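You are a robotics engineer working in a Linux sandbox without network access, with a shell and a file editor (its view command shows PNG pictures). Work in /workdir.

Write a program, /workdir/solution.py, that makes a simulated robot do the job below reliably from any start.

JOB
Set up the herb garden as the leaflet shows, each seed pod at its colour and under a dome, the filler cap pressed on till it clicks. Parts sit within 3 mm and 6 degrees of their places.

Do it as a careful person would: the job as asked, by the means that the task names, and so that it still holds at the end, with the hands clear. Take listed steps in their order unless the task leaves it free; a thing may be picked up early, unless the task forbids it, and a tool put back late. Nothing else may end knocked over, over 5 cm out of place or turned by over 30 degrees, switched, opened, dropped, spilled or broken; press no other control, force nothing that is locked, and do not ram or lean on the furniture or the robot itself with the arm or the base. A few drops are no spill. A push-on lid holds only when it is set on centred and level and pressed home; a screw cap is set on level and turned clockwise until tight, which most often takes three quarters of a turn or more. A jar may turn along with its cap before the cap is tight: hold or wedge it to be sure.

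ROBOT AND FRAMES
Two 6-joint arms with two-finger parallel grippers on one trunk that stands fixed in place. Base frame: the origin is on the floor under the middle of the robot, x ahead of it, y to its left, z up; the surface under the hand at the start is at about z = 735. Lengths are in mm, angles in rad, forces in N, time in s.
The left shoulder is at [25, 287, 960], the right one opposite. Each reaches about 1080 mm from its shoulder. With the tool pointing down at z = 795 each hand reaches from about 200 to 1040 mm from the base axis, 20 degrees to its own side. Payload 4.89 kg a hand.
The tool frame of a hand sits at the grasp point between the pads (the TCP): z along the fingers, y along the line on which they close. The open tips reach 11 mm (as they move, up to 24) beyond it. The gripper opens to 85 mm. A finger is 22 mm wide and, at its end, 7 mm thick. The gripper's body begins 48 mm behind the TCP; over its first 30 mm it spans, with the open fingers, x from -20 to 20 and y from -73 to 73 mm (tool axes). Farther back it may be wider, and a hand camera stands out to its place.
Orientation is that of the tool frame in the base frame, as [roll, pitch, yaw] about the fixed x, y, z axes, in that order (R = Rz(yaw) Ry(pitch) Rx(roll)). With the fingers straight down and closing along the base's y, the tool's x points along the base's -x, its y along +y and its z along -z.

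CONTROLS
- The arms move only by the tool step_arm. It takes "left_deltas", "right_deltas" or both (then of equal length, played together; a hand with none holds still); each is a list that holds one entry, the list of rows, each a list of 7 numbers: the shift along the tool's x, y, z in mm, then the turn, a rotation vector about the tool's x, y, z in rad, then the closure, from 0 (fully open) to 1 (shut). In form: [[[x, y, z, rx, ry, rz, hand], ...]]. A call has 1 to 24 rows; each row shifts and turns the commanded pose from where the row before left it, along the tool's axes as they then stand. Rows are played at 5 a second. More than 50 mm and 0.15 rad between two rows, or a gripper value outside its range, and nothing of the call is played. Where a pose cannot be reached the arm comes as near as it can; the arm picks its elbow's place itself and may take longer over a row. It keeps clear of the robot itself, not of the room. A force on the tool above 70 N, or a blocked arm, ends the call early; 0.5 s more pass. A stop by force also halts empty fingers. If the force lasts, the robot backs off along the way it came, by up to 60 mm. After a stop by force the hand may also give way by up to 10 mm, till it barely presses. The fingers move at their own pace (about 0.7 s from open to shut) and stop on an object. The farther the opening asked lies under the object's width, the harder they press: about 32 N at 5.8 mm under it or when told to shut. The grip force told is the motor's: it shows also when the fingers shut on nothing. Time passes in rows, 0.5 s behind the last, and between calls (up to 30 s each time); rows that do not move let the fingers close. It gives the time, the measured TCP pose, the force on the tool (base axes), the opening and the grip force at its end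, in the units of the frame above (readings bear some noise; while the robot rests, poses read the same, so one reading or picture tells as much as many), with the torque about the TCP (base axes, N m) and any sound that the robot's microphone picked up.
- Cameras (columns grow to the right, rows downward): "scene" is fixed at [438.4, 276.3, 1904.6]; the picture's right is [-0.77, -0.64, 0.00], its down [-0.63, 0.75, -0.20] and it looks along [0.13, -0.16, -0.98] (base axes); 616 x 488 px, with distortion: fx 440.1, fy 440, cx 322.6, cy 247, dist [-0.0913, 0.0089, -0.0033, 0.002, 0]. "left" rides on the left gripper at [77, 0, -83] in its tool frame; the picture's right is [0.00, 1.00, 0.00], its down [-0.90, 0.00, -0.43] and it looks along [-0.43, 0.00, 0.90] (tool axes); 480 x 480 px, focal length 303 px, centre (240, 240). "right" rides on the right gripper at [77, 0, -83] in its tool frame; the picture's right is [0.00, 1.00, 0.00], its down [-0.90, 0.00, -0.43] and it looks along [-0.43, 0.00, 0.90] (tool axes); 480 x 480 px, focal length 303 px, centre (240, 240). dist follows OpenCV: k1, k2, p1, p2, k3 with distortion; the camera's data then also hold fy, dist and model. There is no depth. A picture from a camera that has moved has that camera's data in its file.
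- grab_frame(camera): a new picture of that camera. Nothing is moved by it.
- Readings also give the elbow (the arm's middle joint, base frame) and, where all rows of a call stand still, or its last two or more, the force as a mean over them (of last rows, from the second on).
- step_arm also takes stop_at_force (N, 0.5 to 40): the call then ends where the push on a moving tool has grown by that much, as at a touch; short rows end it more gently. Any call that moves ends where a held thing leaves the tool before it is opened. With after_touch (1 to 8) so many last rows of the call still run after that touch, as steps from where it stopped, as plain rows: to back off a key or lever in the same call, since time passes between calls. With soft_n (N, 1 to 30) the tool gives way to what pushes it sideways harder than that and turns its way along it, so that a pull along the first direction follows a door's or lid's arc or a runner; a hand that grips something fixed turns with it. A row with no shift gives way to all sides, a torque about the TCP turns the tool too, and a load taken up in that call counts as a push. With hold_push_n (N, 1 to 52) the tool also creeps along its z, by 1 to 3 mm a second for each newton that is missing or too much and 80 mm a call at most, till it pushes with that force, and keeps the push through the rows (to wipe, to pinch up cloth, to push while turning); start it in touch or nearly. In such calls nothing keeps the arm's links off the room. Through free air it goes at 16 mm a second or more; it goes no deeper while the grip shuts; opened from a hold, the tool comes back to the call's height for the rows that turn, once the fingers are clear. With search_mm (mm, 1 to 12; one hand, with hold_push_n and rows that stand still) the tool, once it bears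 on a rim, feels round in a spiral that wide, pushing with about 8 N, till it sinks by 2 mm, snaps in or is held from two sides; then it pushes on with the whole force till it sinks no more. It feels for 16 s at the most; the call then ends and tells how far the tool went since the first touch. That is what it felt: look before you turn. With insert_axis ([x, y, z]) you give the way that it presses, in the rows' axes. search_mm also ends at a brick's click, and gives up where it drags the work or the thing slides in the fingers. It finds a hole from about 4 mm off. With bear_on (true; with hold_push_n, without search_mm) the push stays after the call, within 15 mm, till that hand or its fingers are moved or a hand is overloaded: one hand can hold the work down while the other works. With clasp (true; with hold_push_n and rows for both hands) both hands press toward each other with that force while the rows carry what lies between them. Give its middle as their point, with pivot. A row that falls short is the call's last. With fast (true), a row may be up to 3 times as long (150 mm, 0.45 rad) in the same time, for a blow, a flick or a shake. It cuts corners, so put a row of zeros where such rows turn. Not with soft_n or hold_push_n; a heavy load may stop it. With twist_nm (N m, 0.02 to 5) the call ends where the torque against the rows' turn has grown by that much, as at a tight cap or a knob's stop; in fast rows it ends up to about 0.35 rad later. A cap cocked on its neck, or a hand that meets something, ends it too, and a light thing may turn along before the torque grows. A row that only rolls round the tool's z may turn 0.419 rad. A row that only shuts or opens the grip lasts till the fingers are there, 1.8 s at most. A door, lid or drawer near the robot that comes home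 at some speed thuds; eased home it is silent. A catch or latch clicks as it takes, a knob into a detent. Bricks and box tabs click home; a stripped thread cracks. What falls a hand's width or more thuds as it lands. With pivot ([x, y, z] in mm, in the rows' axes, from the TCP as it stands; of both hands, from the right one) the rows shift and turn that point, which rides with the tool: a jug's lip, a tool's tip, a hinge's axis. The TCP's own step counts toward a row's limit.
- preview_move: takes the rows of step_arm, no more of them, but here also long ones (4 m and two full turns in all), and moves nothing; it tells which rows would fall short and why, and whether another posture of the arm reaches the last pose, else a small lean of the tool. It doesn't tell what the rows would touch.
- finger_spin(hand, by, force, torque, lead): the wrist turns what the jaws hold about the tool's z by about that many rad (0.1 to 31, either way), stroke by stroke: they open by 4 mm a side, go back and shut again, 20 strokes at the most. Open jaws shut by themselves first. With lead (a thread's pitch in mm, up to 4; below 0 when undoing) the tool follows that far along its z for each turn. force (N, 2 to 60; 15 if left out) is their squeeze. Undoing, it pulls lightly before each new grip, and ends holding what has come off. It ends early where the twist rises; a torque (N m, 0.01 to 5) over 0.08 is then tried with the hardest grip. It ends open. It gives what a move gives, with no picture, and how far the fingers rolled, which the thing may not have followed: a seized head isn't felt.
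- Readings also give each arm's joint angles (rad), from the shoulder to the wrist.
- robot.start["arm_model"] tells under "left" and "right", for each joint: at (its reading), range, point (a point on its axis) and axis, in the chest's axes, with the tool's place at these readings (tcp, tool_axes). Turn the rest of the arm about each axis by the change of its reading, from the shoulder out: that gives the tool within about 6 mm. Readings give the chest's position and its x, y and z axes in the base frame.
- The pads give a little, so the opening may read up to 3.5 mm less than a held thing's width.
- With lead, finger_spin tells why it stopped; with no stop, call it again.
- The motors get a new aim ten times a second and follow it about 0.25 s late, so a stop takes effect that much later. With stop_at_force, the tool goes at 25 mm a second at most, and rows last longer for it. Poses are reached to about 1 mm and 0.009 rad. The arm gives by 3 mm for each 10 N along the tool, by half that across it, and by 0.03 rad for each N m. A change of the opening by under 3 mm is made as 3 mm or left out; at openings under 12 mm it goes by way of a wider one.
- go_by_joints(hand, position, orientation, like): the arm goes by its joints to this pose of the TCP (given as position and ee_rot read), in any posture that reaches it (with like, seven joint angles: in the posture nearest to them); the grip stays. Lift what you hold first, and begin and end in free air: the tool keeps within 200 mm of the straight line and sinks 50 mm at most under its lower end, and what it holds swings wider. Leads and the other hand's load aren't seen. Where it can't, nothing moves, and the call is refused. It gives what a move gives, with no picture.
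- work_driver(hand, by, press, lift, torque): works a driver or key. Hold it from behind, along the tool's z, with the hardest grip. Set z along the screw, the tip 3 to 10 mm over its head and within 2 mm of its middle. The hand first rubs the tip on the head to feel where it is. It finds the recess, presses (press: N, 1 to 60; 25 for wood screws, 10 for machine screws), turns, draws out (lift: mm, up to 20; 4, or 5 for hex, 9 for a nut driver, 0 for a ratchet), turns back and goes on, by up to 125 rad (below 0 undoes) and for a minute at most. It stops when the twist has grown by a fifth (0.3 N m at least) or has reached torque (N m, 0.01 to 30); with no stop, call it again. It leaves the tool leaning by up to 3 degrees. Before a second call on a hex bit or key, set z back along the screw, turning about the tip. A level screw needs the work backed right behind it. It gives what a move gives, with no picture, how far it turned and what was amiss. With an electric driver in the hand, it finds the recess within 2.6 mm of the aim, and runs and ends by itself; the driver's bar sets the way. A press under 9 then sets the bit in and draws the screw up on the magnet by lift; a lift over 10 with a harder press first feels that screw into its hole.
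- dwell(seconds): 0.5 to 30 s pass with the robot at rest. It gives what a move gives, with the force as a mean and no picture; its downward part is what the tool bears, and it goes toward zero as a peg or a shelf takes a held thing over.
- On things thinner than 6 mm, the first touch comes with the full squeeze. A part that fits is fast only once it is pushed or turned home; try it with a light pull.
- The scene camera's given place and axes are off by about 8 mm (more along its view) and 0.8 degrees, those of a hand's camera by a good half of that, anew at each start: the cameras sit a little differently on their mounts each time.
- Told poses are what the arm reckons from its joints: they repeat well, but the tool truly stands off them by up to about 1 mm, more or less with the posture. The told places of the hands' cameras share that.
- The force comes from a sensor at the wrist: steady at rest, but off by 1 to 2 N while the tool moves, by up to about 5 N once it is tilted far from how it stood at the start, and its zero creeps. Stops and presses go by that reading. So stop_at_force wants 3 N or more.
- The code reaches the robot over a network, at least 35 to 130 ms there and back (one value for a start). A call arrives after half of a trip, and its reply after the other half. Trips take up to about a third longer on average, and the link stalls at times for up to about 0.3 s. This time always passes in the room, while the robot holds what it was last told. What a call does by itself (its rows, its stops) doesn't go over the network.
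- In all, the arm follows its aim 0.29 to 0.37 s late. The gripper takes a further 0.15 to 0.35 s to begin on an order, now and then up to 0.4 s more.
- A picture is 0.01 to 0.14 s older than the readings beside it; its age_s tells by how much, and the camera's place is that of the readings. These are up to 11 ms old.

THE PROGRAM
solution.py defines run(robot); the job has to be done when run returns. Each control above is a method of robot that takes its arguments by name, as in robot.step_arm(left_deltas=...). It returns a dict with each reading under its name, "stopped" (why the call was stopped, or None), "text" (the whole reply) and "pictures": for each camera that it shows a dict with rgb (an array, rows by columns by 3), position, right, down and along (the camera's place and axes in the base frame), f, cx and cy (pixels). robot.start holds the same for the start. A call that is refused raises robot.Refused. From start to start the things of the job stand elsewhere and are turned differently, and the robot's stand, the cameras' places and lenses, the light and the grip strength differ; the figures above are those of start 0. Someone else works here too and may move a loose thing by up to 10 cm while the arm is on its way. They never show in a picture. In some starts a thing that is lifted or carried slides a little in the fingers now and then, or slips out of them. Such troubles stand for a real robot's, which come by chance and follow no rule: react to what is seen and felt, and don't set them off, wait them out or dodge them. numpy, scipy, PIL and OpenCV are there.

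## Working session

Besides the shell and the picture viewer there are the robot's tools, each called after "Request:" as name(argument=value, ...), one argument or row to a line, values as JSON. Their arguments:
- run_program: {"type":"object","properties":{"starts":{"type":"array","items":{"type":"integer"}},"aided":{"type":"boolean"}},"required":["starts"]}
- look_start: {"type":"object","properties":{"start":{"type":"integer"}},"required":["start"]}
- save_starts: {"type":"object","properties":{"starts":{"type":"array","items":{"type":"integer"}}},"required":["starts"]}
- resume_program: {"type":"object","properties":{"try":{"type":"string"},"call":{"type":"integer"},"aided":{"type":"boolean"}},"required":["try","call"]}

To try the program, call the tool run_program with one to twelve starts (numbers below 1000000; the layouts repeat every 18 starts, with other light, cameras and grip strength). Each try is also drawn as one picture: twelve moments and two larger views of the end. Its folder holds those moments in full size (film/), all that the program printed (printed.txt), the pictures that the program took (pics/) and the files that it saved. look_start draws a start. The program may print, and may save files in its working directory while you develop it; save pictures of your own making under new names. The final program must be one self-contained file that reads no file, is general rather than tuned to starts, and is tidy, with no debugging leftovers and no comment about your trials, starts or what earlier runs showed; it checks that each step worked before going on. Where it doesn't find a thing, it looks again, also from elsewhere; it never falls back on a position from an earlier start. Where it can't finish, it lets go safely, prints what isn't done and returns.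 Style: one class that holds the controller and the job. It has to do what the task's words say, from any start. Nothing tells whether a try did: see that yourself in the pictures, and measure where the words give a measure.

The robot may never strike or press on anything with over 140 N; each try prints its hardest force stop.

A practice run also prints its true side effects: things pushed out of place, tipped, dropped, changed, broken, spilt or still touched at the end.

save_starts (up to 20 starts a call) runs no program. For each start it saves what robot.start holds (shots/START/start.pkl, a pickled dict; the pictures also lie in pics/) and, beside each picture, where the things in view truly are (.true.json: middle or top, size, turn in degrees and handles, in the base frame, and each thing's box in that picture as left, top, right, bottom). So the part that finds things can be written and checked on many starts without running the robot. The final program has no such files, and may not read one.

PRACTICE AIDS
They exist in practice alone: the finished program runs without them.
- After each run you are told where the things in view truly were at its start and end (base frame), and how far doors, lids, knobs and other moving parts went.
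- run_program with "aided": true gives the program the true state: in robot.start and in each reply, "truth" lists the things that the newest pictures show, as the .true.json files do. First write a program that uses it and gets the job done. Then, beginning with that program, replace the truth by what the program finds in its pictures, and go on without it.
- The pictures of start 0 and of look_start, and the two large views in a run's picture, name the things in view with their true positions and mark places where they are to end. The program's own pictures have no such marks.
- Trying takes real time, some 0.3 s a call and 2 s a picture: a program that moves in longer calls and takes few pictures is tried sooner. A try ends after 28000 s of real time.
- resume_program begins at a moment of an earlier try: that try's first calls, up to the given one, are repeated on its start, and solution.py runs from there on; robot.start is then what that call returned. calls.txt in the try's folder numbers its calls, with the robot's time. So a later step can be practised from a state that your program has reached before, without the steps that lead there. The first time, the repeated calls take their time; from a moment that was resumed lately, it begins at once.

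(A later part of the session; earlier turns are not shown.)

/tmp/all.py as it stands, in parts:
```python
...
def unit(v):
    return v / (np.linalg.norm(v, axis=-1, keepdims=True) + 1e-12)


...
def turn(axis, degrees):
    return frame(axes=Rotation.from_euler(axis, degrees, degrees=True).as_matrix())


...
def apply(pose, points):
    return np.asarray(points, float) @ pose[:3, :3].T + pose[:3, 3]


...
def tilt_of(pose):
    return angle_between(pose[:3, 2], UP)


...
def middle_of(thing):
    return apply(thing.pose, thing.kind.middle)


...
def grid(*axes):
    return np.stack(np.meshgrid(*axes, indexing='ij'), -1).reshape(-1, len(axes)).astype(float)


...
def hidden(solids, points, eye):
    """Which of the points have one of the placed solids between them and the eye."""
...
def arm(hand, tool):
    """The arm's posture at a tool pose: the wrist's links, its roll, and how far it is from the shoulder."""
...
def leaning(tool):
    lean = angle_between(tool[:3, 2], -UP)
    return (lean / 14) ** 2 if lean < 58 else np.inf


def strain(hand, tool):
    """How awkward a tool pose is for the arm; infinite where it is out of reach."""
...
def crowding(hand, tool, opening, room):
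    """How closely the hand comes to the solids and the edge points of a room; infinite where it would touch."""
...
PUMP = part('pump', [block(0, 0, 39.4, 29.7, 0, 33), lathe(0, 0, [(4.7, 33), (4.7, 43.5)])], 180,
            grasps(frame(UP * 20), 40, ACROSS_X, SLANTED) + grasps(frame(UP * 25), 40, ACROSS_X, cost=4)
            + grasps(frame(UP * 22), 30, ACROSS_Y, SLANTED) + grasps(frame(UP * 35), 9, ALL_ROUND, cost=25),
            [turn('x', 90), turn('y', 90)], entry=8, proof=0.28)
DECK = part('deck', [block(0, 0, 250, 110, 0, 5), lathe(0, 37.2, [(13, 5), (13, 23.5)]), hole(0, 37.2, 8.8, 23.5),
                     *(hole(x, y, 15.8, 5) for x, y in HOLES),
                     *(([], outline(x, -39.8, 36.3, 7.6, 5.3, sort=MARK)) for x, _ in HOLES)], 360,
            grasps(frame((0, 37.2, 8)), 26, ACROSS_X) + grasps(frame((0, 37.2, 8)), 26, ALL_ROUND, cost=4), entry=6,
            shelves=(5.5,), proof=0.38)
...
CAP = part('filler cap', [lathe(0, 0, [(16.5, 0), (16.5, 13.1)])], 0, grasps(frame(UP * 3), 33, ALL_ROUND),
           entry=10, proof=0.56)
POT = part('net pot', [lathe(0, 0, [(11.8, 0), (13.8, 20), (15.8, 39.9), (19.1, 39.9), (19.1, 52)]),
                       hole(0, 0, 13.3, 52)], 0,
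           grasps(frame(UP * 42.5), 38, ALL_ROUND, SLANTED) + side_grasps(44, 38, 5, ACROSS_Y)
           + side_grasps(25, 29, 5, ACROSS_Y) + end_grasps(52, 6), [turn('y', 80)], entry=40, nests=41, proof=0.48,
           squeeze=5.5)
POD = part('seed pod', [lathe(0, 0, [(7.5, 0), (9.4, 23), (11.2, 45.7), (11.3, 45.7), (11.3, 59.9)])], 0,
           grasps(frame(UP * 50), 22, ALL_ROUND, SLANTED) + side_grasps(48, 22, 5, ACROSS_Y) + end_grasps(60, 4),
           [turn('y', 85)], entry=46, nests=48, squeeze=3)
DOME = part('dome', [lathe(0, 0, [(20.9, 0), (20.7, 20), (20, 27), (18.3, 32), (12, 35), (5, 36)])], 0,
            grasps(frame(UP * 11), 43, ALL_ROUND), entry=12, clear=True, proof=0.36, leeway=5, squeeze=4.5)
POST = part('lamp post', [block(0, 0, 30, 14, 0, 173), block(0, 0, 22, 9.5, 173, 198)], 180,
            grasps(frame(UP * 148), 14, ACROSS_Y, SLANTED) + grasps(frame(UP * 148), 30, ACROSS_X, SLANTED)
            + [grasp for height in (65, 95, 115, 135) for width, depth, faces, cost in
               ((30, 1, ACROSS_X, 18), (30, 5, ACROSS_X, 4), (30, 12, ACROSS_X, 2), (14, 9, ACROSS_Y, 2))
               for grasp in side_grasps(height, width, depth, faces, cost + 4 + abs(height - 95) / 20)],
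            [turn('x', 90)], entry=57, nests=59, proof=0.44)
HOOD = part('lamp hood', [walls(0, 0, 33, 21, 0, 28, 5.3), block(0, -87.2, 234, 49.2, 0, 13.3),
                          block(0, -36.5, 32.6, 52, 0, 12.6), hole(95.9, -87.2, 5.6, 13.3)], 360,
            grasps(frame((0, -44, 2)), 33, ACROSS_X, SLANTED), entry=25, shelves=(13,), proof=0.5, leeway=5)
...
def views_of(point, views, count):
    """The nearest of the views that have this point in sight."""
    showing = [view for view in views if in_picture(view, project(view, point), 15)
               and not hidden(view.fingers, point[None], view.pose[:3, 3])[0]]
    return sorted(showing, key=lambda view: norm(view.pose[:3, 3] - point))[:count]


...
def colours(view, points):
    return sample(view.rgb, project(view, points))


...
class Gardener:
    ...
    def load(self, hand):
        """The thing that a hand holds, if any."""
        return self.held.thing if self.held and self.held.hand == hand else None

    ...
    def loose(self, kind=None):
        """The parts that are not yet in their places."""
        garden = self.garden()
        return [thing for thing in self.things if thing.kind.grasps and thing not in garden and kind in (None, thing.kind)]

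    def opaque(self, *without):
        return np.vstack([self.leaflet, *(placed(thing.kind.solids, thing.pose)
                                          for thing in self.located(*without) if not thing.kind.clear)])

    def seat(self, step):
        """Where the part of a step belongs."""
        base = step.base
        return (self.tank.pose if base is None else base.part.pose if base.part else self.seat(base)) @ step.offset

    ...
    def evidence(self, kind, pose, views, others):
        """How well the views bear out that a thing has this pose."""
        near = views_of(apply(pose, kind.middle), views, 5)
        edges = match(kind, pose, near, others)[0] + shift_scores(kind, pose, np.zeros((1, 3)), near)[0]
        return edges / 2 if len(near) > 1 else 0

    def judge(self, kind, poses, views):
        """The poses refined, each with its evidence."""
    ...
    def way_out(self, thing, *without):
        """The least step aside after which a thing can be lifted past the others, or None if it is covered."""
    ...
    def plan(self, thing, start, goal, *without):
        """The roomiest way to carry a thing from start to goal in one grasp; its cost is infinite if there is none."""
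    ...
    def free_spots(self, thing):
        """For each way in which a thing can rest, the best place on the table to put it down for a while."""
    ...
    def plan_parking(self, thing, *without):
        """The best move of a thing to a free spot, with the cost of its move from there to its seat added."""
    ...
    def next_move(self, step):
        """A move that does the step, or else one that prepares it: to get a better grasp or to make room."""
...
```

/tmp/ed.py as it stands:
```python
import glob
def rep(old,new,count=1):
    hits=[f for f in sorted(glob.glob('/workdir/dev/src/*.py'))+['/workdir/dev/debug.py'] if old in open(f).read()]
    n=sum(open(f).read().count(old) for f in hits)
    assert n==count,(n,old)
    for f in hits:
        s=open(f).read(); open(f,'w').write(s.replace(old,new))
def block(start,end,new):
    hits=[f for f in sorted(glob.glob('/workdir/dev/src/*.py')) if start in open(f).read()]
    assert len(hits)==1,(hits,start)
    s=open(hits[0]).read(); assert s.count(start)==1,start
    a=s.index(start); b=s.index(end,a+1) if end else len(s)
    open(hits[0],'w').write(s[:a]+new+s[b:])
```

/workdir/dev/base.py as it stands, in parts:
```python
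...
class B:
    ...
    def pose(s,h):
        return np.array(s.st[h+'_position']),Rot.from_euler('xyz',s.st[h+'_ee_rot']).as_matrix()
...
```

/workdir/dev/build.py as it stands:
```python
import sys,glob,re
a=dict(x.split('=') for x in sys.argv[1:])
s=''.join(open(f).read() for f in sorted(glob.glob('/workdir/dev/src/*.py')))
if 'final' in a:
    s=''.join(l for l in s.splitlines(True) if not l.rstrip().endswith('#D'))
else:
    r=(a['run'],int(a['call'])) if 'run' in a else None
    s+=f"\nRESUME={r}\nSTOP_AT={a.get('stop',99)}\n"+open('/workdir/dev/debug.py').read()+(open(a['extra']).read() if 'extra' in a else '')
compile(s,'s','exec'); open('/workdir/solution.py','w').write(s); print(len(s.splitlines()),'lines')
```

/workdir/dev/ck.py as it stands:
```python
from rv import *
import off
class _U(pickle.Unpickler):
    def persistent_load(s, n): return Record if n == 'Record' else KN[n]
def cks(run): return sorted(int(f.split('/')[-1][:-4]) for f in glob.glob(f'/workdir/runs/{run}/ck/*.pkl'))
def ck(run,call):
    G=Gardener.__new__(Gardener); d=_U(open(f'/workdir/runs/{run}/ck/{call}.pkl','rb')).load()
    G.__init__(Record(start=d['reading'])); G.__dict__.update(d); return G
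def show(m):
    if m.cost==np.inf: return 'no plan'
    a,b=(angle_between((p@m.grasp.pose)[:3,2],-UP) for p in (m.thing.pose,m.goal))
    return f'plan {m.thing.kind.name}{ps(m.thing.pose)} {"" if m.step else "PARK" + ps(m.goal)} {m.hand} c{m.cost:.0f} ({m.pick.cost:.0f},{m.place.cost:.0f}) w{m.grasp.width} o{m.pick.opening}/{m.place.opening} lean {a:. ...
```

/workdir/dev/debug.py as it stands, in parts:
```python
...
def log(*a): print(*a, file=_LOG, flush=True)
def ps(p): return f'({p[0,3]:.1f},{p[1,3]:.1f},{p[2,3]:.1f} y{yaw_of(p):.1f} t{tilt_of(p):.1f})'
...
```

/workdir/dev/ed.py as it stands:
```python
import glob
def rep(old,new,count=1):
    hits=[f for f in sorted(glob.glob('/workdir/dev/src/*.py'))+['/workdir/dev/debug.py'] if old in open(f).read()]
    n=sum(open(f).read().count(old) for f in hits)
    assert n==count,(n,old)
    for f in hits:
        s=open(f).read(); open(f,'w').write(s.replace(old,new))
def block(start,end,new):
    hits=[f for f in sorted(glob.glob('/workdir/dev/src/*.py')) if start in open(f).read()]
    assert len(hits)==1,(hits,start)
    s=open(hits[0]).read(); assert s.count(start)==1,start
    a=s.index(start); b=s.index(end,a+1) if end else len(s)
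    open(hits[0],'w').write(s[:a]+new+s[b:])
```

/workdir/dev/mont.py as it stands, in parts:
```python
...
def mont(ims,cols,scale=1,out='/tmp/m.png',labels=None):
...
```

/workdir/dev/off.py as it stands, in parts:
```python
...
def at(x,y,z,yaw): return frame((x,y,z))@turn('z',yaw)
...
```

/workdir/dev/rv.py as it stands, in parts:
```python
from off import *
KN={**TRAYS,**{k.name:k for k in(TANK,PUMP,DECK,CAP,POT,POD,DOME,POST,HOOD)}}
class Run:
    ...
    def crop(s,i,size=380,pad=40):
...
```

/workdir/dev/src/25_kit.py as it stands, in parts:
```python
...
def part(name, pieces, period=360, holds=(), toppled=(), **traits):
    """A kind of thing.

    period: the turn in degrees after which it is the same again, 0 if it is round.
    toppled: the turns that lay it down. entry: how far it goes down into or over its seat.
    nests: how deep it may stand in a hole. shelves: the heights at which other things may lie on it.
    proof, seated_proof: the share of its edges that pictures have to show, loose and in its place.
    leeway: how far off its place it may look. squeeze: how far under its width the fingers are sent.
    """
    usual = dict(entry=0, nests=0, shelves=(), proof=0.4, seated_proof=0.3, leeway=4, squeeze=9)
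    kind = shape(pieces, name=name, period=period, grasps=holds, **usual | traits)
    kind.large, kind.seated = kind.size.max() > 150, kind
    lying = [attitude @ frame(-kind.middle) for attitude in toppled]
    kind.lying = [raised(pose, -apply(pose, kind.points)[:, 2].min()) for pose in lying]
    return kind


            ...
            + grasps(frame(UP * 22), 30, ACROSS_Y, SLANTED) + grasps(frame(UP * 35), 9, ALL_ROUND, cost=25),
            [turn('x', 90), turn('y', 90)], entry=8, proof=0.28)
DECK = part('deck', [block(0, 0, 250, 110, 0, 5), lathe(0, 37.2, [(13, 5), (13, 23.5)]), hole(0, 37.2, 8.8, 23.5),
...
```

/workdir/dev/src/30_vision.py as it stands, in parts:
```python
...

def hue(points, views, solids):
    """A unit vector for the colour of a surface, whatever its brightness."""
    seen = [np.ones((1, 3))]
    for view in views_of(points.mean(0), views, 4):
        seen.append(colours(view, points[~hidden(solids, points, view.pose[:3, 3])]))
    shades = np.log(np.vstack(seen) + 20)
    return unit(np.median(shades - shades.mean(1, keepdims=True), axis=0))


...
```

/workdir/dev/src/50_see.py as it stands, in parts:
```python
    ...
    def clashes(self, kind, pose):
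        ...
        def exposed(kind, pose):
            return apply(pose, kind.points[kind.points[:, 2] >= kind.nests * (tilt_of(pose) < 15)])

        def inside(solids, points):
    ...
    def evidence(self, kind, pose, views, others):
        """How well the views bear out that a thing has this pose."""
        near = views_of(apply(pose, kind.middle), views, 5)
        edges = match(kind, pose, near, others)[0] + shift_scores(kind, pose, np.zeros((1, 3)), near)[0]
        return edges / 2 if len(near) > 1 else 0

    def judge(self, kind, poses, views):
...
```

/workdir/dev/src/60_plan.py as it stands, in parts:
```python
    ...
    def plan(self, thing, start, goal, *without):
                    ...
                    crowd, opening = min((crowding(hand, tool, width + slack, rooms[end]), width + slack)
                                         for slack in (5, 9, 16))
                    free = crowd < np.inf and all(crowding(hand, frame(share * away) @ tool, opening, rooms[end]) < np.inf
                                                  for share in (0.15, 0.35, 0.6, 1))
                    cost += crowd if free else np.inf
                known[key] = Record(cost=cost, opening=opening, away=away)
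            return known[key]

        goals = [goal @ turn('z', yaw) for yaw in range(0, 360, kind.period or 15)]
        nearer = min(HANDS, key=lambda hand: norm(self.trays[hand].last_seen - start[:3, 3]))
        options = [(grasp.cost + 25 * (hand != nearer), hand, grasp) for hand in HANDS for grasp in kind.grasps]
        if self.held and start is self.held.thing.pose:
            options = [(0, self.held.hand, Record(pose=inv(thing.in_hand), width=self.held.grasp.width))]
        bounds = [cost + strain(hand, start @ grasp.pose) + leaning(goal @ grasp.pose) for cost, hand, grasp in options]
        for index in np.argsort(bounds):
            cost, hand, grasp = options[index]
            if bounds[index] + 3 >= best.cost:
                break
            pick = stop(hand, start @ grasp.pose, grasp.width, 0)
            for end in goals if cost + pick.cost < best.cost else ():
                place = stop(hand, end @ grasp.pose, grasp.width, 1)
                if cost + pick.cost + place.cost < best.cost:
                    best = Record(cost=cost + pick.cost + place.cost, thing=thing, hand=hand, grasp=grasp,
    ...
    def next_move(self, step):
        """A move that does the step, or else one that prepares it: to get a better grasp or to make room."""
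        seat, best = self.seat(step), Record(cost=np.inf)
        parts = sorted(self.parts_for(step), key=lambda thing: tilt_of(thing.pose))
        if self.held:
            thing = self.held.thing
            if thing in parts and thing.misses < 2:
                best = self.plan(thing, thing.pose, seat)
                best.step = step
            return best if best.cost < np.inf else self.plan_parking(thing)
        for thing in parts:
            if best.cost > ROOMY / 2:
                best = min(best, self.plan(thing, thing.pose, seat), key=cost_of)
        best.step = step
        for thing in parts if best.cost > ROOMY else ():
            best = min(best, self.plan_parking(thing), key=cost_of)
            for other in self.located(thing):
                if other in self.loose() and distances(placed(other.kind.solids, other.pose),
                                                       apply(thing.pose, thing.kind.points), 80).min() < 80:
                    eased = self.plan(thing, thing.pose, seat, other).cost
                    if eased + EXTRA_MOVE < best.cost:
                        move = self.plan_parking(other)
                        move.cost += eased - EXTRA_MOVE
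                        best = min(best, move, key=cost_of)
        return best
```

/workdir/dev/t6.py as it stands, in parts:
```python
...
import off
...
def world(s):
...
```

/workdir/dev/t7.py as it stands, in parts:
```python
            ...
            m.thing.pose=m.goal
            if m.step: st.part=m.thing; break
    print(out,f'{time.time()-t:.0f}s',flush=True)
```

```bash
cd /workdir/dev; cat > a.py <<'E'
from t6 import *
from ck import show
G=world(5); h=G.loose(HOOD)[0]; print(G.way_out(h), show(G.plan(h,h.pose,G.seat(G.steps[-1]))))
print([(t.kind.name,ps(t.pose)) for t in G.things if t.pose is not None and t.kind in (DOME,POD)])
G=world(3); p=G.loose(PUMP)[0]; post=G.loose(POST)[0]; seat=G.seat(G.steps[0])
print([ps(s) for s in G.free_spots(post)]); print([ps(s) for s in G.free_spots(p)][-4:])
room=G.room(p,post,also=[p])
for g in PUMP.grasps:
    t=p.pose@g.pose; a=arm('left',t); c=min(crowding('left',t,g.width+s,room) for s in (5,9,16))
    if a.stretch>180: print(g.width,g.cost,ps(t),round(a.stretch),round(a.roll,2),round(strain('left',t),1),round(c,1))
E
python a.py
```

```text
[0. 0. 0.] plan lamp hood(940.8,-279.5,739.2 y-88.8 t0.0) PARK(870.0,34.0,927.9 y-89.4 t0.0) right c6 (4,3) w33 o49/49 lean 12/12
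[('seed pod', '(770.3,-282.9,739.2 y1.1 t0.0)'), ('seed pod', '(769.3,-230.2,739.2 y0.3 t0.0)'), ('seed pod', '(768.0,-177.6,739.2 y1.5 t0.0)'), ('seed pod', '(771.5,-335.8,739.2 y-0.7 t0.0)'), ('seed pod', '(772.6,-388.6,739.2 y0.3 t0.0)'), ('dome', '(706.4,-178.3,739.2 y3.2 t0.0)'), ('dome', '(671.1,-232.4,739.2 y1.6 t0.0)'), ('dome', '(711.1,-390.3,739.2 y0.3 t0.0)'), ('dome', '(709.0,-284.1,739.2 y0.8 t0.0)'), ('dome', '(673.7,-337.7,739.2 y0.2 t0.0)')]
['(570.0,99.0,742.0 y0.0 t90.0)', '(500.0,130.0,742.0 y45.0 t90.0)', '(520.0,50.0,742.0 y135.0 t90.0)', '(570.0,-99.0,742.0 y180.0 t90.0)', '(640.0,-10.0,742.0 y-135.0 t90.0)', '(660.0,190.0,742.0 y-45.0 t90.0)']
['(570.0,80.0,735.0 y0.0 t0.0)', '(570.0,80.0,735.0 y45.0 t0.0)', '(570.0,80.0,735.0 y90.0 t0.0)', '(550.0,80.0,735.0 y135.0 t0.0)']
40 0.0 (414.5,449.5,746.7 y96.6 t93.2) 439 3.1 inf inf
40 0.0 (414.6,451.1,749.8 y89.5 t105.2) 402 2.96 inf inf
40 0.0 (414.5,451.5,743.8 y-95.6 t81.2) 477 -3.05 inf inf
40 0.0 (414.6,451.7,752.8 y88.6 t117.2) 366 2.82 inf inf
40 0.0 (414.6,452.4,740.9 y-93.7 t69.2) 514 -2.91 inf inf
40 0.0 (414.6,451.2,755.8 y88.3 t129.2) 331 2.67 15.0 inf
40 0.0 (414.5,452.2,737.9 y-93.1 t57.2) 547 -2.77 inf inf
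40 0.0 (414.6,450.1,758.3 y88.1 t138.2) 307 2.57 10.6 inf
40 0.0 (414.5,451.4,735.3 y-92.9 t48.2) 570 -2.66 inf inf
40 0.0 (414.5,449.5,746.7 y-83.4 t93.2) 439 -0.05 inf inf
40 0.0 (414.5,451.5,743.8 y84.4 t81.2) 477 0.09 inf inf
40 0.0 (414.6,451.1,749.8 y-90.5 t105.2) 402 -0.19 inf inf
40 0.0 (414.6,452.4,740.9 y86.3 t69.2) 514 0.23 inf inf
40 0.0 (414.6,451.7,752.8 y-91.4 t117.2) 366 -0.33 inf inf
40 0.0 (414.5,452.2,737.9 y86.9 t57.2) 547 0.37 inf inf
40 0.0 (414.6,451.2,755.8 y-91.7 t129.2) 331 -0.47 13.2 inf
40 0.0 (414.5,451.4,735.3 y87.1 t48.2) 570 0.48 inf inf
40 0.0 (414.6,450.1,758.3 y-91.9 t138.2) 307 -0.58 9.0 inf
40 4 (414.7,454.5,747.0 y96.6 t93.2) 442 3.1 inf inf
40 4 (414.8,456.1,750.1 y89.5 t105.2) 406 2.96 inf inf
40 4 (414.8,456.5,744.1 y-95.6 t81.2) 480 -3.05 inf inf
40 4 (414.8,456.7,753.1 y88.6 t117.2) 369 2.82 inf inf
40 4 (414.8,457.4,741.2 y-93.7 t69.2) 516 -2.91 inf inf
40 4 (414.7,454.5,747.0 y-83.4 t93.2) 442 -0.05 inf inf
40 4 (414.8,456.5,744.1 y84.4 t81.2) 480 0.09 inf inf
40 4 (414.8,456.1,750.1 y-90.5 t105.2) 406 -0.18 inf inf
40 4 (414.8,457.4,741.2 y86.3 t69.2) 516 0.23 inf inf
40 4 (414.8,456.7,753.1 y-91.4 t117.2) 369 -0.32 inf inf
30 0.0 (414.6,452.5,746.9 y-2.4 t93.2) 441 -1.62 inf inf
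30 0.0 (411.5,454.4,747.0 y9.6 t93.2) 397 -1.61 inf inf
30 0.0 (417.9,454.2,746.9 y-14.3 t93.0) 483 -1.62 inf inf
30 0.0 (408.4,455.2,747.1 y21.6 t93.1) 349 -1.61 inf inf
30 0.0 (421.1,454.7,747.0 y-26.3 t92.7) 519 -1.62 inf inf
30 0.0 (405.2,454.9,747.1 y33.6 t92.9) 297 -1.61 inf inf
30 0.0 (424.2,454.1,746.9 y-38.3 t92.3) 550 -1.62 inf inf
30 0.0 (402.4,454.0,747.0 y42.6 t92.6) 256 -1.6 inf inf
30 0.0 (426.9,453.0,746.8 y-47.3 t91.9) 570 -1.62 inf inf
30 0.0 (414.6,452.5,746.9 y177.6 t93.2) 441 1.52 inf inf
30 0.0 (417.9,454.2,746.9 y165.7 t93.0) 483 1.52 inf inf
30 0.0 (411.5,454.4,747.0 y-170.4 t93.2) 397 1.53 inf inf
30 0.0 (421.1,454.7,747.0 y153.7 t92.7) 519 1.52 inf inf
30 0.0 (408.4,455.2,747.1 y-158.4 t93.1) 349 1.53 inf inf
30 0.0 (424.2,454.1,746.9 y141.7 t92.3) 550 1.52 inf inf
30 0.0 (405.2,454.9,747.1 y-146.4 t92.9) 297 1.54 inf inf
30 0.0 (426.9,453.0,746.8 y132.7 t91.9) 570 1.52 inf inf
30 0.0 (402.4,454.0,747.0 y-137.4 t92.6) 256 1.54 inf inf
9 25 (415.2,466.1,747.6 y-2.4 t93.2) 449 -1.62 inf inf
9 25 (411.9,468.0,747.8 y9.6 t93.2) 406 -1.61 inf inf
9 25 (418.6,467.7,747.7 y-14.3 t93.0) 491 -1.62 inf inf
9 25 (408.7,468.8,747.8 y21.6 t93.1) 359 -1.61 inf inf
9 25 (421.9,468.2,747.7 y-26.3 t92.7) 527 -1.62 inf inf
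9 25 (415.2,466.1,747.6 y-1.5 t93.2) 449 -1.88 inf inf
9 25 (412.1,468.0,748.6 y10.9 t96.3) 397 -1.91 inf inf
9 25 (418.4,467.8,746.9 y-13.9 t90.0) 499 -1.85 inf inf
9 25 (408.9,468.7,749.5 y23.1 t99.2) 340 -1.95 inf inf
9 25 (421.7,468.4,746.0 y-26.4 t86.7) 541 -1.82 inf inf
9 25 (415.2,466.1,747.6 y-0.5 t93.2) 449 -2.14 inf inf
9 25 (412.4,467.9,749.4 y13.2 t99.2) 393 -2.21 inf inf
9 25 (418.1,467.9,746.1 y-14.4 t87.1) 503 -2.08 inf inf
9 25 (409.6,468.6,751.1 y26.4 t104.9) 330 -2.29 inf inf
9 25 (421.0,468.5,744.4 y-28.2 t81.1) 550 -2.02 inf inf
9 25 (415.2,466.1,747.6 y0.9 t93.2) 449 -2.4 inf inf
9 25 (412.9,467.8,750.1 y17.4 t101.7) 392 -2.5 inf inf
9 25 (417.6,467.9,745.4 y-16.2 t84.6) 504 -2.31 inf inf
9 25 (410.6,468.4,752.5 y32.3 t109.9) 330 -2.61 inf inf
9 25 (419.9,468.6,743.1 y-32.4 t76.2) 552 -2.23 inf inf
9 25 (415.2,466.1,747.6 y3.3 t93.2) 449 -2.66 inf inf
9 25 (413.6,467.8,750.6 y25.5 t103.6) 395 -2.78 inf inf
9 25 (416.9,468.0,744.9 y-20.8 t82.8) 502 -2.55 inf inf
9 25 (412.0,468.3,753.5 y42.7 t113.9) 338 -2.91 inf inf
9 25 (418.5,468.7,742.0 y-41.2 t72.4) 549 -2.45 inf inf
9 25 (415.2,466.1,747.6 y9.8 t93.2) 449 -2.92 inf inf
9 25 (414.4,467.7,750.9 y44.4 t104.8) 403 -3.06 inf inf
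9 25 (416.1,468.0,744.5 y-34.7 t81.6) 496 -2.8 inf inf
9 25 (413.6,468.2,754.2 y61.0 t116.4) 355 3.09 inf inf
9 25 (416.9,468.8,741.4 y-59.7 t70.0) 539 -2.68 inf inf
9 25 (415.2,466.1,747.6 y96.6 t93.2) 449 3.1 inf inf
9 25 (415.3,467.7,751.0 y89.5 t105.2) 413 2.96 inf inf
9 25 (415.2,468.1,744.4 y-95.6 t81.2) 487 -3.05 inf inf
9 25 (415.3,468.1,754.4 y88.6 t117.2) 377 2.83 inf inf
9 25 (415.2,468.9,741.2 y-93.7 t69.2) 523 -2.92 inf inf
9 25 (415.2,466.1,747.6 y166.2 t93.2) 449 2.84 inf inf
9 25 (416.1,467.7,750.9 y132.8 t104.8) 426 2.71 inf inf
9 25 (414.4,468.1,744.6 y-151.8 t81.6) 476 2.97 inf inf
9 25 (417.0,468.1,754.1 y115.8 t116.3) 403 2.59 inf inf
9 25 (413.5,468.9,741.4 y-126.8 t70.1) 501 3.1 inf inf
9 25 (415.2,466.1,747.6 y172.2 t93.2) 449 2.57 inf inf
9 25 (416.9,467.7,750.6 y150.5 t103.5) 440 2.46 inf inf
9 25 (413.6,468.1,744.9 y-164.5 t82.9) 462 2.69 inf inf
9 25 (418.6,468.1,753.5 y133.5 t113.6) 431 2.36 inf inf
9 25 (411.9,469.0,742.1 y-144.4 t72.6) 475 2.83 inf inf
9 25 (415.2,466.1,747.6 y174.5 t93.2) 449 2.31 inf inf
9 25 (417.6,467.7,750.1 y158.2 t101.6) 454 2.22 inf inf
9 25 (412.9,468.1,745.4 y-168.7 t84.8) 447 2.41 inf inf
9 25 (420.0,468.1,752.4 y143.5 t109.6) 458 2.14 inf inf
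9 25 (410.6,469.0,743.1 y-152.8 t76.5) 445 2.53 inf inf
9 25 (415.2,466.1,747.6 y175.8 t93.2) 449 2.05 inf inf
9 25 (418.1,467.7,749.4 y162.2 t99.0) 468 1.99 inf inf
9 25 (412.4,468.1,746.1 y-170.4 t87.3) 432 2.12 inf inf
9 25 (421.0,468.1,751.0 y149.1 t104.5) 484 1.93 inf inf
9 25 (409.5,468.9,744.5 y-156.8 t81.4) 414 2.21 inf inf
9 25 (415.2,466.1,747.6 y176.8 t93.2) 449 1.79 inf inf
9 25 (418.5,467.7,748.6 y164.5 t96.1) 481 1.75 inf inf
9 25 (412.1,468.1,746.9 y-170.8 t90.2) 418 1.83 inf inf
9 25 (421.7,468.2,749.4 y152.3 t98.8) 508 1.72 inf inf
9 25 (408.9,468.9,746.1 y-158.4 t87.1) 384 1.87 inf inf
9 25 (415.2,466.1,747.6 y177.6 t93.2) 449 1.53 inf inf
9 25 (418.6,467.7,747.7 y165.7 t93.0) 491 1.52 inf inf
9 25 (411.9,468.0,747.8 y-170.4 t93.2) 406 1.53 inf inf
9 25 (421.9,468.2,747.7 y153.7 t92.7) 527 1.52 inf inf
9 25 (408.7,468.8,747.8 y-158.4 t93.1) 359 1.53 inf inf
9 25 (415.2,466.1,747.6 y178.5 t93.2) 449 1.26 inf inf
9 25 (418.4,467.8,746.9 y166.1 t90.0) 499 1.29 inf inf
9 25 (412.1,468.0,748.6 y-169.1 t96.3) 397 1.23 inf inf
9 25 (421.7,468.4,746.0 y153.6 t86.7) 541 1.32 inf inf
9 25 (408.9,468.7,749.5 y-156.9 t99.2) 340 1.19 inf inf
9 25 (415.2,466.1,747.6 y179.5 t93.2) 449 1.0 inf inf
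9 25 (418.1,467.9,746.1 y165.6 t87.1) 503 1.06 inf inf
9 25 (412.4,467.9,749.4 y-166.8 t99.2) 393 0.93 inf inf
9 25 (421.0,468.5,744.4 y151.8 t81.1) 550 1.12 inf inf
9 25 (409.6,468.6,751.1 y-153.6 t104.9) 330 0.85 inf inf
9 25 (415.2,466.1,747.6 y-179.1 t93.2) 449 0.74 inf inf
9 25 (417.6,467.9,745.4 y163.8 t84.6) 504 0.83 inf inf
9 25 (412.9,467.8,750.1 y-162.6 t101.7) 392 0.64 inf inf
9 25 (419.9,468.6,743.1 y147.6 t76.2) 552 0.91 inf inf
9 25 (410.6,468.4,752.5 y-147.7 t109.9) 330 0.53 inf inf
9 25 (415.2,466.1,747.6 y-176.7 t93.2) 449 0.48 inf inf
9 25 (416.9,468.0,744.9 y159.2 t82.8) 502 0.59 inf inf
9 25 (413.6,467.8,750.6 y-154.5 t103.6) 395 0.36 inf inf
9 25 (418.5,468.7,742.0 y138.8 t72.4) 549 0.69 inf inf
9 25 (412.0,468.3,753.5 y-137.3 t113.9) 338 0.23 inf inf
9 25 (415.2,466.1,747.6 y-170.2 t93.2) 449 0.22 inf inf
9 25 (416.1,468.0,744.5 y145.3 t81.6) 496 0.34 inf inf
9 25 (414.4,467.7,750.9 y-135.6 t104.8) 403 0.09 inf inf
9 25 (416.9,468.8,741.4 y120.3 t70.0) 539 0.46 inf inf
9 25 (413.6,468.2,754.2 y-119.0 t116.4) 355 -0.05 inf inf
9 25 (415.2,466.1,747.6 y-83.4 t93.2) 449 -0.04 inf inf
9 25 (415.2,468.1,744.4 y84.4 t81.2) 487 0.09 inf inf
9 25 (415.3,467.7,751.0 y-90.5 t105.2) 413 -0.18 inf inf
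9 25 (415.2,468.9,741.2 y86.3 t69.2) 523 0.22 inf inf
9 25 (415.3,468.1,754.4 y-91.4 t117.2) 377 -0.31 inf inf
9 25 (415.2,466.1,747.6 y-13.8 t93.2) 449 -0.31 inf inf
9 25 (414.4,468.1,744.6 y28.2 t81.6) 476 -0.17 inf inf
9 25 (416.1,467.7,750.9 y-47.2 t104.8) 426 -0.43 inf inf
9 25 (413.5,468.9,741.4 y53.2 t70.1) 501 -0.04 inf inf
9 25 (417.0,468.1,754.1 y-64.2 t116.3) 403 -0.56 inf inf
9 25 (415.2,466.1,747.6 y-7.8 t93.2) 449 -0.57 inf inf
9 25 (413.6,468.1,744.9 y15.5 t82.9) 462 -0.45 inf inf
9 25 (416.9,467.7,750.6 y-29.5 t103.5) 440 -0.68 inf inf
9 25 (411.9,469.0,742.1 y35.6 t72.6) 475 -0.32 inf inf
9 25 (418.6,468.1,753.5 y-46.5 t113.6) 431 -0.79 inf inf
9 25 (415.2,466.1,747.6 y-5.5 t93.2) 449 -0.83 inf inf
9 25 (412.9,468.1,745.4 y11.3 t84.8) 447 -0.73 inf inf
9 25 (417.6,467.7,750.1 y-21.8 t101.6) 454 -0.92 inf inf
9 25 (410.6,469.0,743.1 y27.2 t76.5) 445 -0.62 inf inf
9 25 (420.0,468.1,752.4 y-36.5 t109.6) 458 -1.0 inf inf
9 25 (415.2,466.1,747.6 y-4.2 t93.2) 449 -1.09 inf inf
9 25 (412.4,468.1,746.1 y9.6 t87.3) 432 -1.02 inf inf
9 25 (418.1,467.7,749.4 y-17.8 t99.0) 468 -1.16 inf inf
9 25 (409.5,468.9,744.5 y23.2 t81.4) 414 -0.93 inf inf
9 25 (421.0,468.1,751.0 y-30.9 t104.5) 484 -1.21 inf inf
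9 25 (415.2,466.1,747.6 y-3.2 t93.2) 449 -1.35 inf inf
9 25 (412.1,468.1,746.9 y9.2 t90.2) 418 -1.31 inf inf
9 25 (418.5,467.7,748.6 y-15.5 t96.1) 481 -1.39 inf inf
9 25 (408.9,468.9,746.1 y21.6 t87.1) 384 -1.27 inf inf
9 25 (421.7,468.2,749.4 y-27.7 t98.8) 508 -1.42 inf inf
```

```bash
cd /workdir/dev; sed -i 's/if m.step: st.part=m.thing; break/if m.step: m.thing.pose=G.seat(st); st.part=m.thing; break/' t7.py; cat > a.py <<'E'
from t6 import *
G=world(3); p=G.loose(PUMP)[0]; W,pts,tr=load(3); V=list(W.values()); print(ps(p.pose),G.evidence(PUMP,p.pose,V,G.opaque(p)))
ph=p.pose; p.pose=None
f=next(G.judge(PUMP,[at(296,339,739,110)],V)); print(ps(f.pose),f.score)
mont([crop(PUMP,ph,v,300,pad=80) for v in views_of(ph[:3,3],V,4)]+[crop(PUMP,f.pose,v,300,pad=80) for v in views_of(f.pose[:3,3],V,4)],4)
E
python a.py; grep -h "found pump" ../runs/0{09,10,11}*/log.txt
```

```text
(412.7,407.3,744.3 y177.6 t86.8) 0.4687209795352082
(295.4,339.4,739.3 y110.3 t0.0) 0.31657544635429963
   found pump (636.7,356.1,739.1 y175.6 t0.0) 0.39
   found pump (456.5,339.9,739.4 y91.4 t0.0) 0.36
   found pump (636.7,355.7,739.0 y175.3 t0.0) 0.37
   found pump (456.7,339.5,739.4 y92.3 t0.0) 0.37
   found pump (623.5,418.3,738.9 y112.3 t0.0) 0.35
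   found pump (614.8,421.1,738.9 y109.0 t0.0) 0.41
   found pump (255.4,324.6,739.8 y102.0 t0.0) 0.4
   found pump (643.7,386.0,739.4 y163.9 t0.0) 0.47
   found pump (295.5,340.2,739.4 y112.1 t0.0) 0.36
   found pump (351.9,307.8,739.2 y90.6 t0.0) 0.38
   found pump (317.9,467.1,739.5 y148.2 t0.0) 0.46
```

View /tmp/m.png

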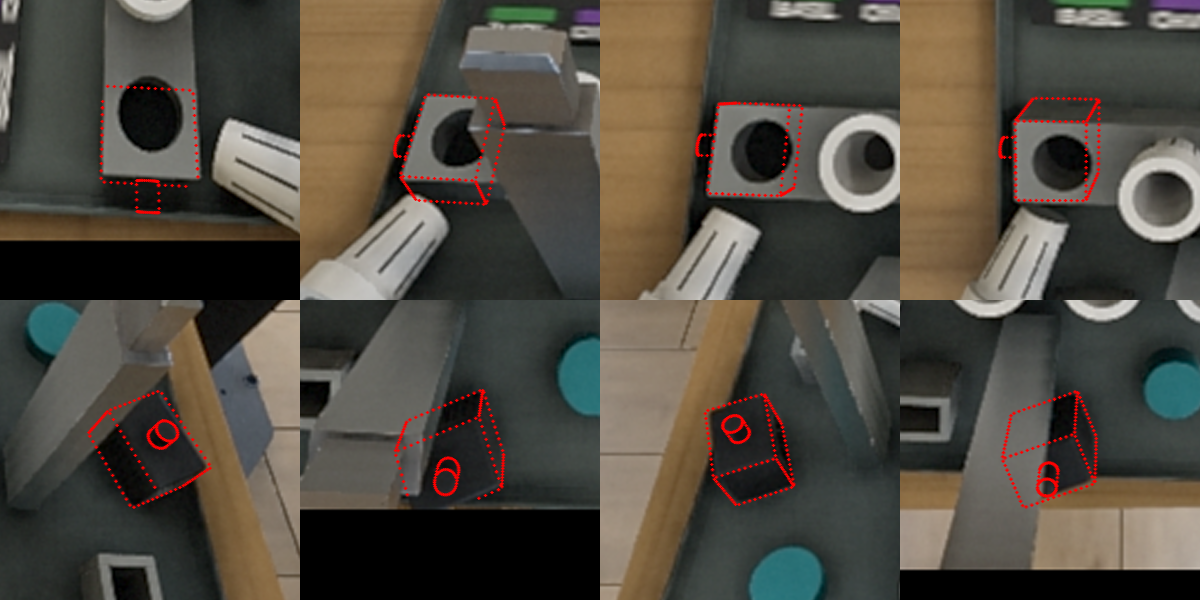

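```bash
cd /workdir/dev; cat > a.py <<'E'
from t6 import *
for s in range(13):
    G=world(s); W,pts,tr=load(s); V=list(W.values()); out=f'{s}: '
    for kind in (PUMP,CAP,POT,POD,DOME,POST,HOOD,DECK):
        p=G.loose(kind)[0]; m=middle_of(p); o=G.opaque(p)
        pts=apply(p.pose,kind.solids[np.argmax(kind.solids[:,3:6].prod(1)),:3]+grid((-4,0,4),(-4,0,4),(0,)))
        r=[np.median(colours(v,pts).mean(1))/v.rgb.mean() for v in views_of(m,V,5)]
        out+=f'{kind.name[-4:]} {np.median(r):.2f} '
    t=apply(G.trays['left'].pose,[(100,-140,4)]); out+=f"tray {np.median([colours(v,t).mean()/v.rgb.mean() for v in views_of(t[0],V,5)]):.2f}"
    print(out)
E
python a.py
```

```text
0: pump 0.23  cap 1.11  pot 0.27  pod 1.20 dome 0.87 post 0.98 hood 1.63 deck 0.35 tray 0.75
1: pump 0.20  cap 1.12  pot 0.28  pod 1.32 dome 0.85 post 0.62 hood 1.81 deck 0.36 tray 0.52
2: pump 0.25  cap 1.07  pot 0.21  pod 1.33 dome 1.02 post 0.87 hood 2.08 deck 0.37 tray 0.88
3: pump 0.05  cap 0.93  pot 0.32  pod 1.24 dome 1.03 post 1.04 hood 2.08 deck 0.28 tray 0.70
4: pump 0.27  cap 1.00  pot 0.27  pod 1.16 dome 0.98 post 1.21 hood 2.08 deck 0.27 tray 0.64
5: pump 0.27  cap 1.11  pot 0.22  pod 1.35 dome 0.94 post 1.26 hood 1.89 deck 0.35 tray 0.77
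6: pump 0.28  cap 1.19  pot 0.30  pod 1.20 dome 0.89 post 0.77 hood 1.71 deck 0.27 tray 1.26
7: pump 0.32  cap 0.93  pot 0.25  pod 1.06 dome 0.88 post 1.50 hood 1.79 deck 0.28 tray 0.50
8: pump 0.28  cap 1.07  pot 0.30  pod 1.30 dome 0.88 post 0.55 hood 1.92 deck 0.36 tray 0.61
9: pump 0.22  cap 1.11  pot 0.39  pod 0.64 dome 0.93 post 1.47 hood 2.03 deck 0.40 tray 0.33
10: pump 0.28  cap 0.82  pot 0.25  pod 1.24 dome 0.86 post 0.71 hood 1.78 deck 0.28 tray 0.58
11: pump 0.25  cap 1.08  pot 0.32  pod 1.10 dome 0.99 post 1.27 hood 1.97 deck 0.39 tray 0.69
12: pump 0.22  cap 1.04  pot 0.23  pod 1.31 dome 0.79 post 1.45 hood 1.82 deck 0.31 tray 0.80
```

```bash
cd /workdir/dev; cat > a.py <<'E'
from ed import *
rep('''            return apply(pose, kind.points[kind.points[:, 2] >= kind.nests * (tilt_of(pose) < 15)])
''','''            points = np.vstack([kind.points, kind.solids[:, :3], kind.solids[:, :3] + 1])
            return apply(pose, points[points[:, 2] >= kind.nests * (tilt_of(pose) < 15)])
''')
rep('''def hue(points, views, solids):
    """A unit vector for the colour of a surface, whatever its brightness."""
    seen = [np.ones((1, 3))]
    for view in views_of(points.mean(0), views, 4):
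        seen.append(colours(view, points[~hidden(solids, points, view.pose[:3, 3])]))
    shades = np.log(np.vstack(seen) + 20)
    return unit(np.median(shades - shades.mean(1, keepdims=True), axis=0))
''','''def seen_colours(points, views, solids):
    """The colours that the views show at these points, in units of each picture's mean brightness."""
    return np.vstack([np.ones((1, 3))] + [colours(view, points[~hidden(solids, points, view.pose[:3, 3])]) / view.rgb.mean()
                                          for view in views_of(points.mean(0), views, 4)])


def hue(points, views, solids):
    """A unit vector for the colour of a surface, whatever its brightness."""
    shades = np.log(seen_colours(points, views, solids) + 0.25)
    return unit(np.median(shades - shades.mean(1, keepdims=True), axis=0))
''')
rep('''        return edges / 2 if len(near) > 1 else 0
''','''        inside = apply(pose, 0.7 * kind.points + 0.3 * kind.middle)
        too_bright = kind.black and np.median(seen_colours(inside, near, others)) > 0.55
        return edges / 2 if len(near) > 1 and not too_bright else 0
''')
rep("leeway=4, squeeze=9)","leeway=4, squeeze=9, black=False)")
rep("entry=8, proof=0.28)","entry=8, proof=0.26, black=True)")
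rep('''                    eased = self.plan(thing, thing.pose, seat, other).cost
''','''                    eased = self.plan(thing, thing.pose, seat, other).cost
                    if min(eased, best.cost) == np.inf:
                        eased = self.plan_parking(thing, other).cost
''')
E
python a.py; cat > a.py <<'E'
from t6 import *
from ck import *
for s in range(13):
    G=world(s); W,pts,tr=load(s); V=list(W.values()); p=G.loose(PUMP)[0]
    print(round(np.median(seen_colours(apply(p.pose,.7*PUMP.points+.3*PUMP.middle),V,G.opaque(p))),2),round(V[3].rgb.mean()),end='; ')
G=ck('011_start3',32);  p=G.loose(PUMP)[0]; post=G.loose(POST)[0]; seat=G.seat(G.steps[0])
print(show(G.plan(p,p.pose,seat,post)),show(G.plan_parking(p,post)),show(G.plan_parking(post)),sep='\n')
t=time.time(); print(show(G.next_move(G.steps[0])),time.time()-t)
room=G.room(p,post,also=[p])
for g in PUMP.grasps:
    t=p.pose@g.pose; a=arm('left',t)
    if a.stretch>150 and g.width>9: print(g.width,g.cost,ps(t),round(a.stretch),round(a.roll,2),round(strain('left',t),1),round(min(crowding('left',t,g.width+s,room) for s in (5,9,16)),1))
E
python a.py | head -50
```

```text
0.28 128; 0.26 147; 0.29 94; 0.11 94; 0.23 85; 0.29 98; 0.35 117; 0.31 96; 0.28 85; 0.3 99; 0.26 94; 0.27 91; 0.28 98; plan pump(295.5,340.2,739.4 y112.1 t0.0) PARK(450.5,-6.4,743.2 y-81.6 t0.0) left c9 (5,5) w40 o56/56 lean 24/24
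plan pump(295.5,340.2,739.4 y112.1 t0.0) PARK(590.0,60.0,735.0 y90.0 t0.0) left c26 (5,3) w40 o56/56 lean 24/24
no plan
no plan 27.13363242149353
40 0.0 (298.3,341.3,783.5 y22.1 t168.0) 180 3.03 inf 0.5
40 0.0 (301.0,342.4,784.2 y22.1 t156.0) 232 3.05 inf 0.5
40 0.0 (303.8,343.5,783.9 y22.1 t144.0) 282 3.07 inf inf
40 0.0 (306.2,344.5,782.9 y22.1 t135.0) 318 3.09 inf inf
40 0.0 (298.3,341.3,783.5 y-157.9 t168.0) 180 -0.11 inf 0.5
40 0.0 (301.0,342.4,784.2 y-157.9 t156.0) 232 -0.09 4.1 0.5
40 0.0 (303.8,343.5,783.9 y-157.9 t144.0) 282 -0.07 6.7 0.5
40 0.0 (306.2,344.5,782.9 y-157.9 t135.0) 318 -0.05 10.3 3.1
40 4 (298.3,341.3,788.5 y22.1 t168.0) 182 3.03 inf 0.5
40 4 (301.0,342.4,789.2 y22.1 t156.0) 234 3.05 inf 0.5
40 4 (298.3,341.3,788.5 y-157.9 t168.0) 182 -0.11 inf 0.5
40 4 (301.0,342.4,789.2 y-157.9 t156.0) 234 -0.09 4.0 0.5
30 0.0 (296.7,337.2,786.5 y-67.9 t168.0) 169 -1.95 inf 0.5
30 0.0 (297.9,334.3,787.2 y-67.9 t156.0) 213 -2.15 6.7 0.5
30 0.0 (299.1,331.3,786.7 y-67.9 t144.0) 257 -2.33 8.3 0.5
30 0.0 (300.1,328.8,785.6 y-67.9 t135.0) 292 -2.47 11.9 0.5
30 0.0 (296.7,337.2,786.5 y112.1 t168.0) 169 1.2 inf 0.5
30 0.0 (297.9,334.3,787.2 y112.1 t156.0) 213 1.0 5.8 0.5
30 0.0 (299.1,331.3,786.7 y112.1 t144.0) 257 0.81 7.1 0.5
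30 0.0 (300.1,328.8,785.6 y112.1 t135.0) 292 0.67 10.5 0.5
```

```bash
cd /workdir/dev; cat > a.py <<'E'
from ck import *
G=ck('011_start3',32);  post=G.loose(POST)[0]; seat=G.seat(G.steps[18])
for spot in G.free_spots(post): print(ps(spot),round(G.plan(post,post.pose,spot).cost,1),round(G.plan(post,spot,seat).cost,1))
room=G.room(post,also=[post])
for g in POST.grasps:
    t=post.pose@g.pose; a=arm('left',t)
    if g.width==30 and 40<180-tilt_of(t)<50 and g.cost<10 and a.stretch>205 and abs(a.roll)<2.93: print(g.cost,ps(t),round(a.stretch),round(a.roll,2),round(min(crowding('left',t,g.width+s,room) for s in (5,9,16)),1))
E
python a.py | head -50
```

```text
(570.0,99.0,742.0 y0.0 t90.0) inf 33.8
(500.0,130.0,742.0 y45.0 t90.0) inf 33.1
(520.0,50.0,742.0 y135.0 t90.0) inf 33.2
(570.0,-99.0,742.0 y180.0 t90.0) inf 33.5
(640.0,-10.0,742.0 y-135.0 t90.0) inf 35.0
(660.0,190.0,742.0 y-45.0 t90.0) inf 33.9
0.0 (368.5,348.7,911.6 y176.9 t135.0) 441 0.12 1.5
9.5 (375.5,348.3,816.6 y176.9 t135.0) 415 0.12 inf
7.5 (368.5,348.7,816.6 y176.9 t135.0) 408 0.12 inf
8.0 (375.5,348.3,846.6 y176.9 t135.0) 423 0.12 1.3
6.0 (368.5,348.7,846.6 y176.9 t135.0) 416 0.12 1.3
9.0 (375.5,348.3,866.6 y176.9 t135.0) 430 0.12 1.3
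7.0 (368.5,348.7,866.6 y176.9 t135.0) 423 0.12 1.3
8.0 (368.5,348.7,886.6 y176.9 t135.0) 430 0.12 1.3
```

```bash
cd /workdir/dev; cat > a.py <<'E'
from ed import *
rep("goals = [goal @ turn('z', yaw) for yaw in range(0, 360, kind.period or 15)]","goals = np.array([goal @ turn('z', yaw) for yaw in range(0, 360, kind.period or 15)])")
rep('''        bounds = [cost + strain(hand, start @ grasp.pose) + leaning(goal @ grasp.pose) for cost, hand, grasp in options]
''','''        bounds = [cost + strain(hand, start @ grasp.pose) + leaning(min(goals @ grasp.pose, key=lambda tool: tool[2, 2]))
                  for cost, hand, grasp in options]
''')
E
python a.py; cat > a.py <<'E'
from ck import *
G=ck('011_start3',32); t=time.time(); print(show(G.next_move(G.steps[0])),time.time()-t)
E
python a.py; rm /tmp/w3.pkl; printf "3\n4\n5\n12\n" | xargs -P 2 -n 1 python t7.py 2>&1 | cut -c1-700; python build.py
```

```text
plan lamp post(356.2,349.4,739.4 y86.9 t0.0) PARK(570.0,-99.0,742.0 y-0.0 t90.0) left c77 (11,15) w30 o46/46 lean 45/45 31.20241117477417
== 4 [pump PARK(470.0,140.0,735.0 y45.0 t0.0) l c19 (1,1) w30 l0/0] 3 [post PARK(450.0,139.0,742.0 y0.0 t90.0) l c50 (1,3) w30 l0/0] 4 2 3 3 3 3 [ pot PARK(750.0,114.4,746.9 y90.0 t80.0) l c42 (3,2) w52 l9/10] [ pot l c20 (11,9) w38 l44/36] 7 6 6 6 6 7 2 2 1 2 [post l c32 (14,11) w30 l45/45] 4  42s
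== 5 [pump l c18 (11,3) w40 l24/24] 5 3 3 3 3 3 4 7 6 6 7 6 6 3 2 3 1 [post l c22 (11,11) w30 l44/45] 6  8s
3 65s tray0.59 tray0.76 tank0.63 deck0.58 hood0.77  pot0.83  pot0.81  pot0.7  pot0.67 ('   not found', 'net pot', [('(411.2,311.4,756.2 y0.4 t0.0)', np.float64(0.37)), ('(414.1,294.7,772.8 y89.8 t78.0)', np.float64(0.29))])  pod0.66  pod0.63  pod0.62  pod0.58  pod0.51  cap0.71 dome0.54 dome0.52 dome0.5 dome0.48 dome0.47 post0.56 pump0.32
== 12 3 [post PARK(550.0,139.0,742.0 y0.0 t90.0) l c49 (1,4) w30 l5/12] 4 5 3 3 3 3 3 7 6 6 6 6 6 2 2 2 2 [post l c32 (14,11) w30 l45/45] 4  17s
Traceback (most recent call last):
  File "/workdir/dev/t7.py", line 7, in <module>
    m=G.next_move(st)
  File "/tmp/all.py", line 1333, in next_move
    parts = sorted(self.parts_for(step), key=lambda thing: tilt_of(thing.pose))
  File "/tmp/all.py", line 1333, in <lambda>
    parts = sorted(self.parts_for(step), key=lambda thing: tilt_of(thing.pose))
                                                           ~~~~~~~^^^^^^^^^^^^
  File "/tmp/all.py", line 72, in tilt_of
    return angle_between(pose[:3, 2], UP)
                         ~~~~^^^^^^^
TypeError: 'NoneType' object is not subscriptable
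1671 lines
```

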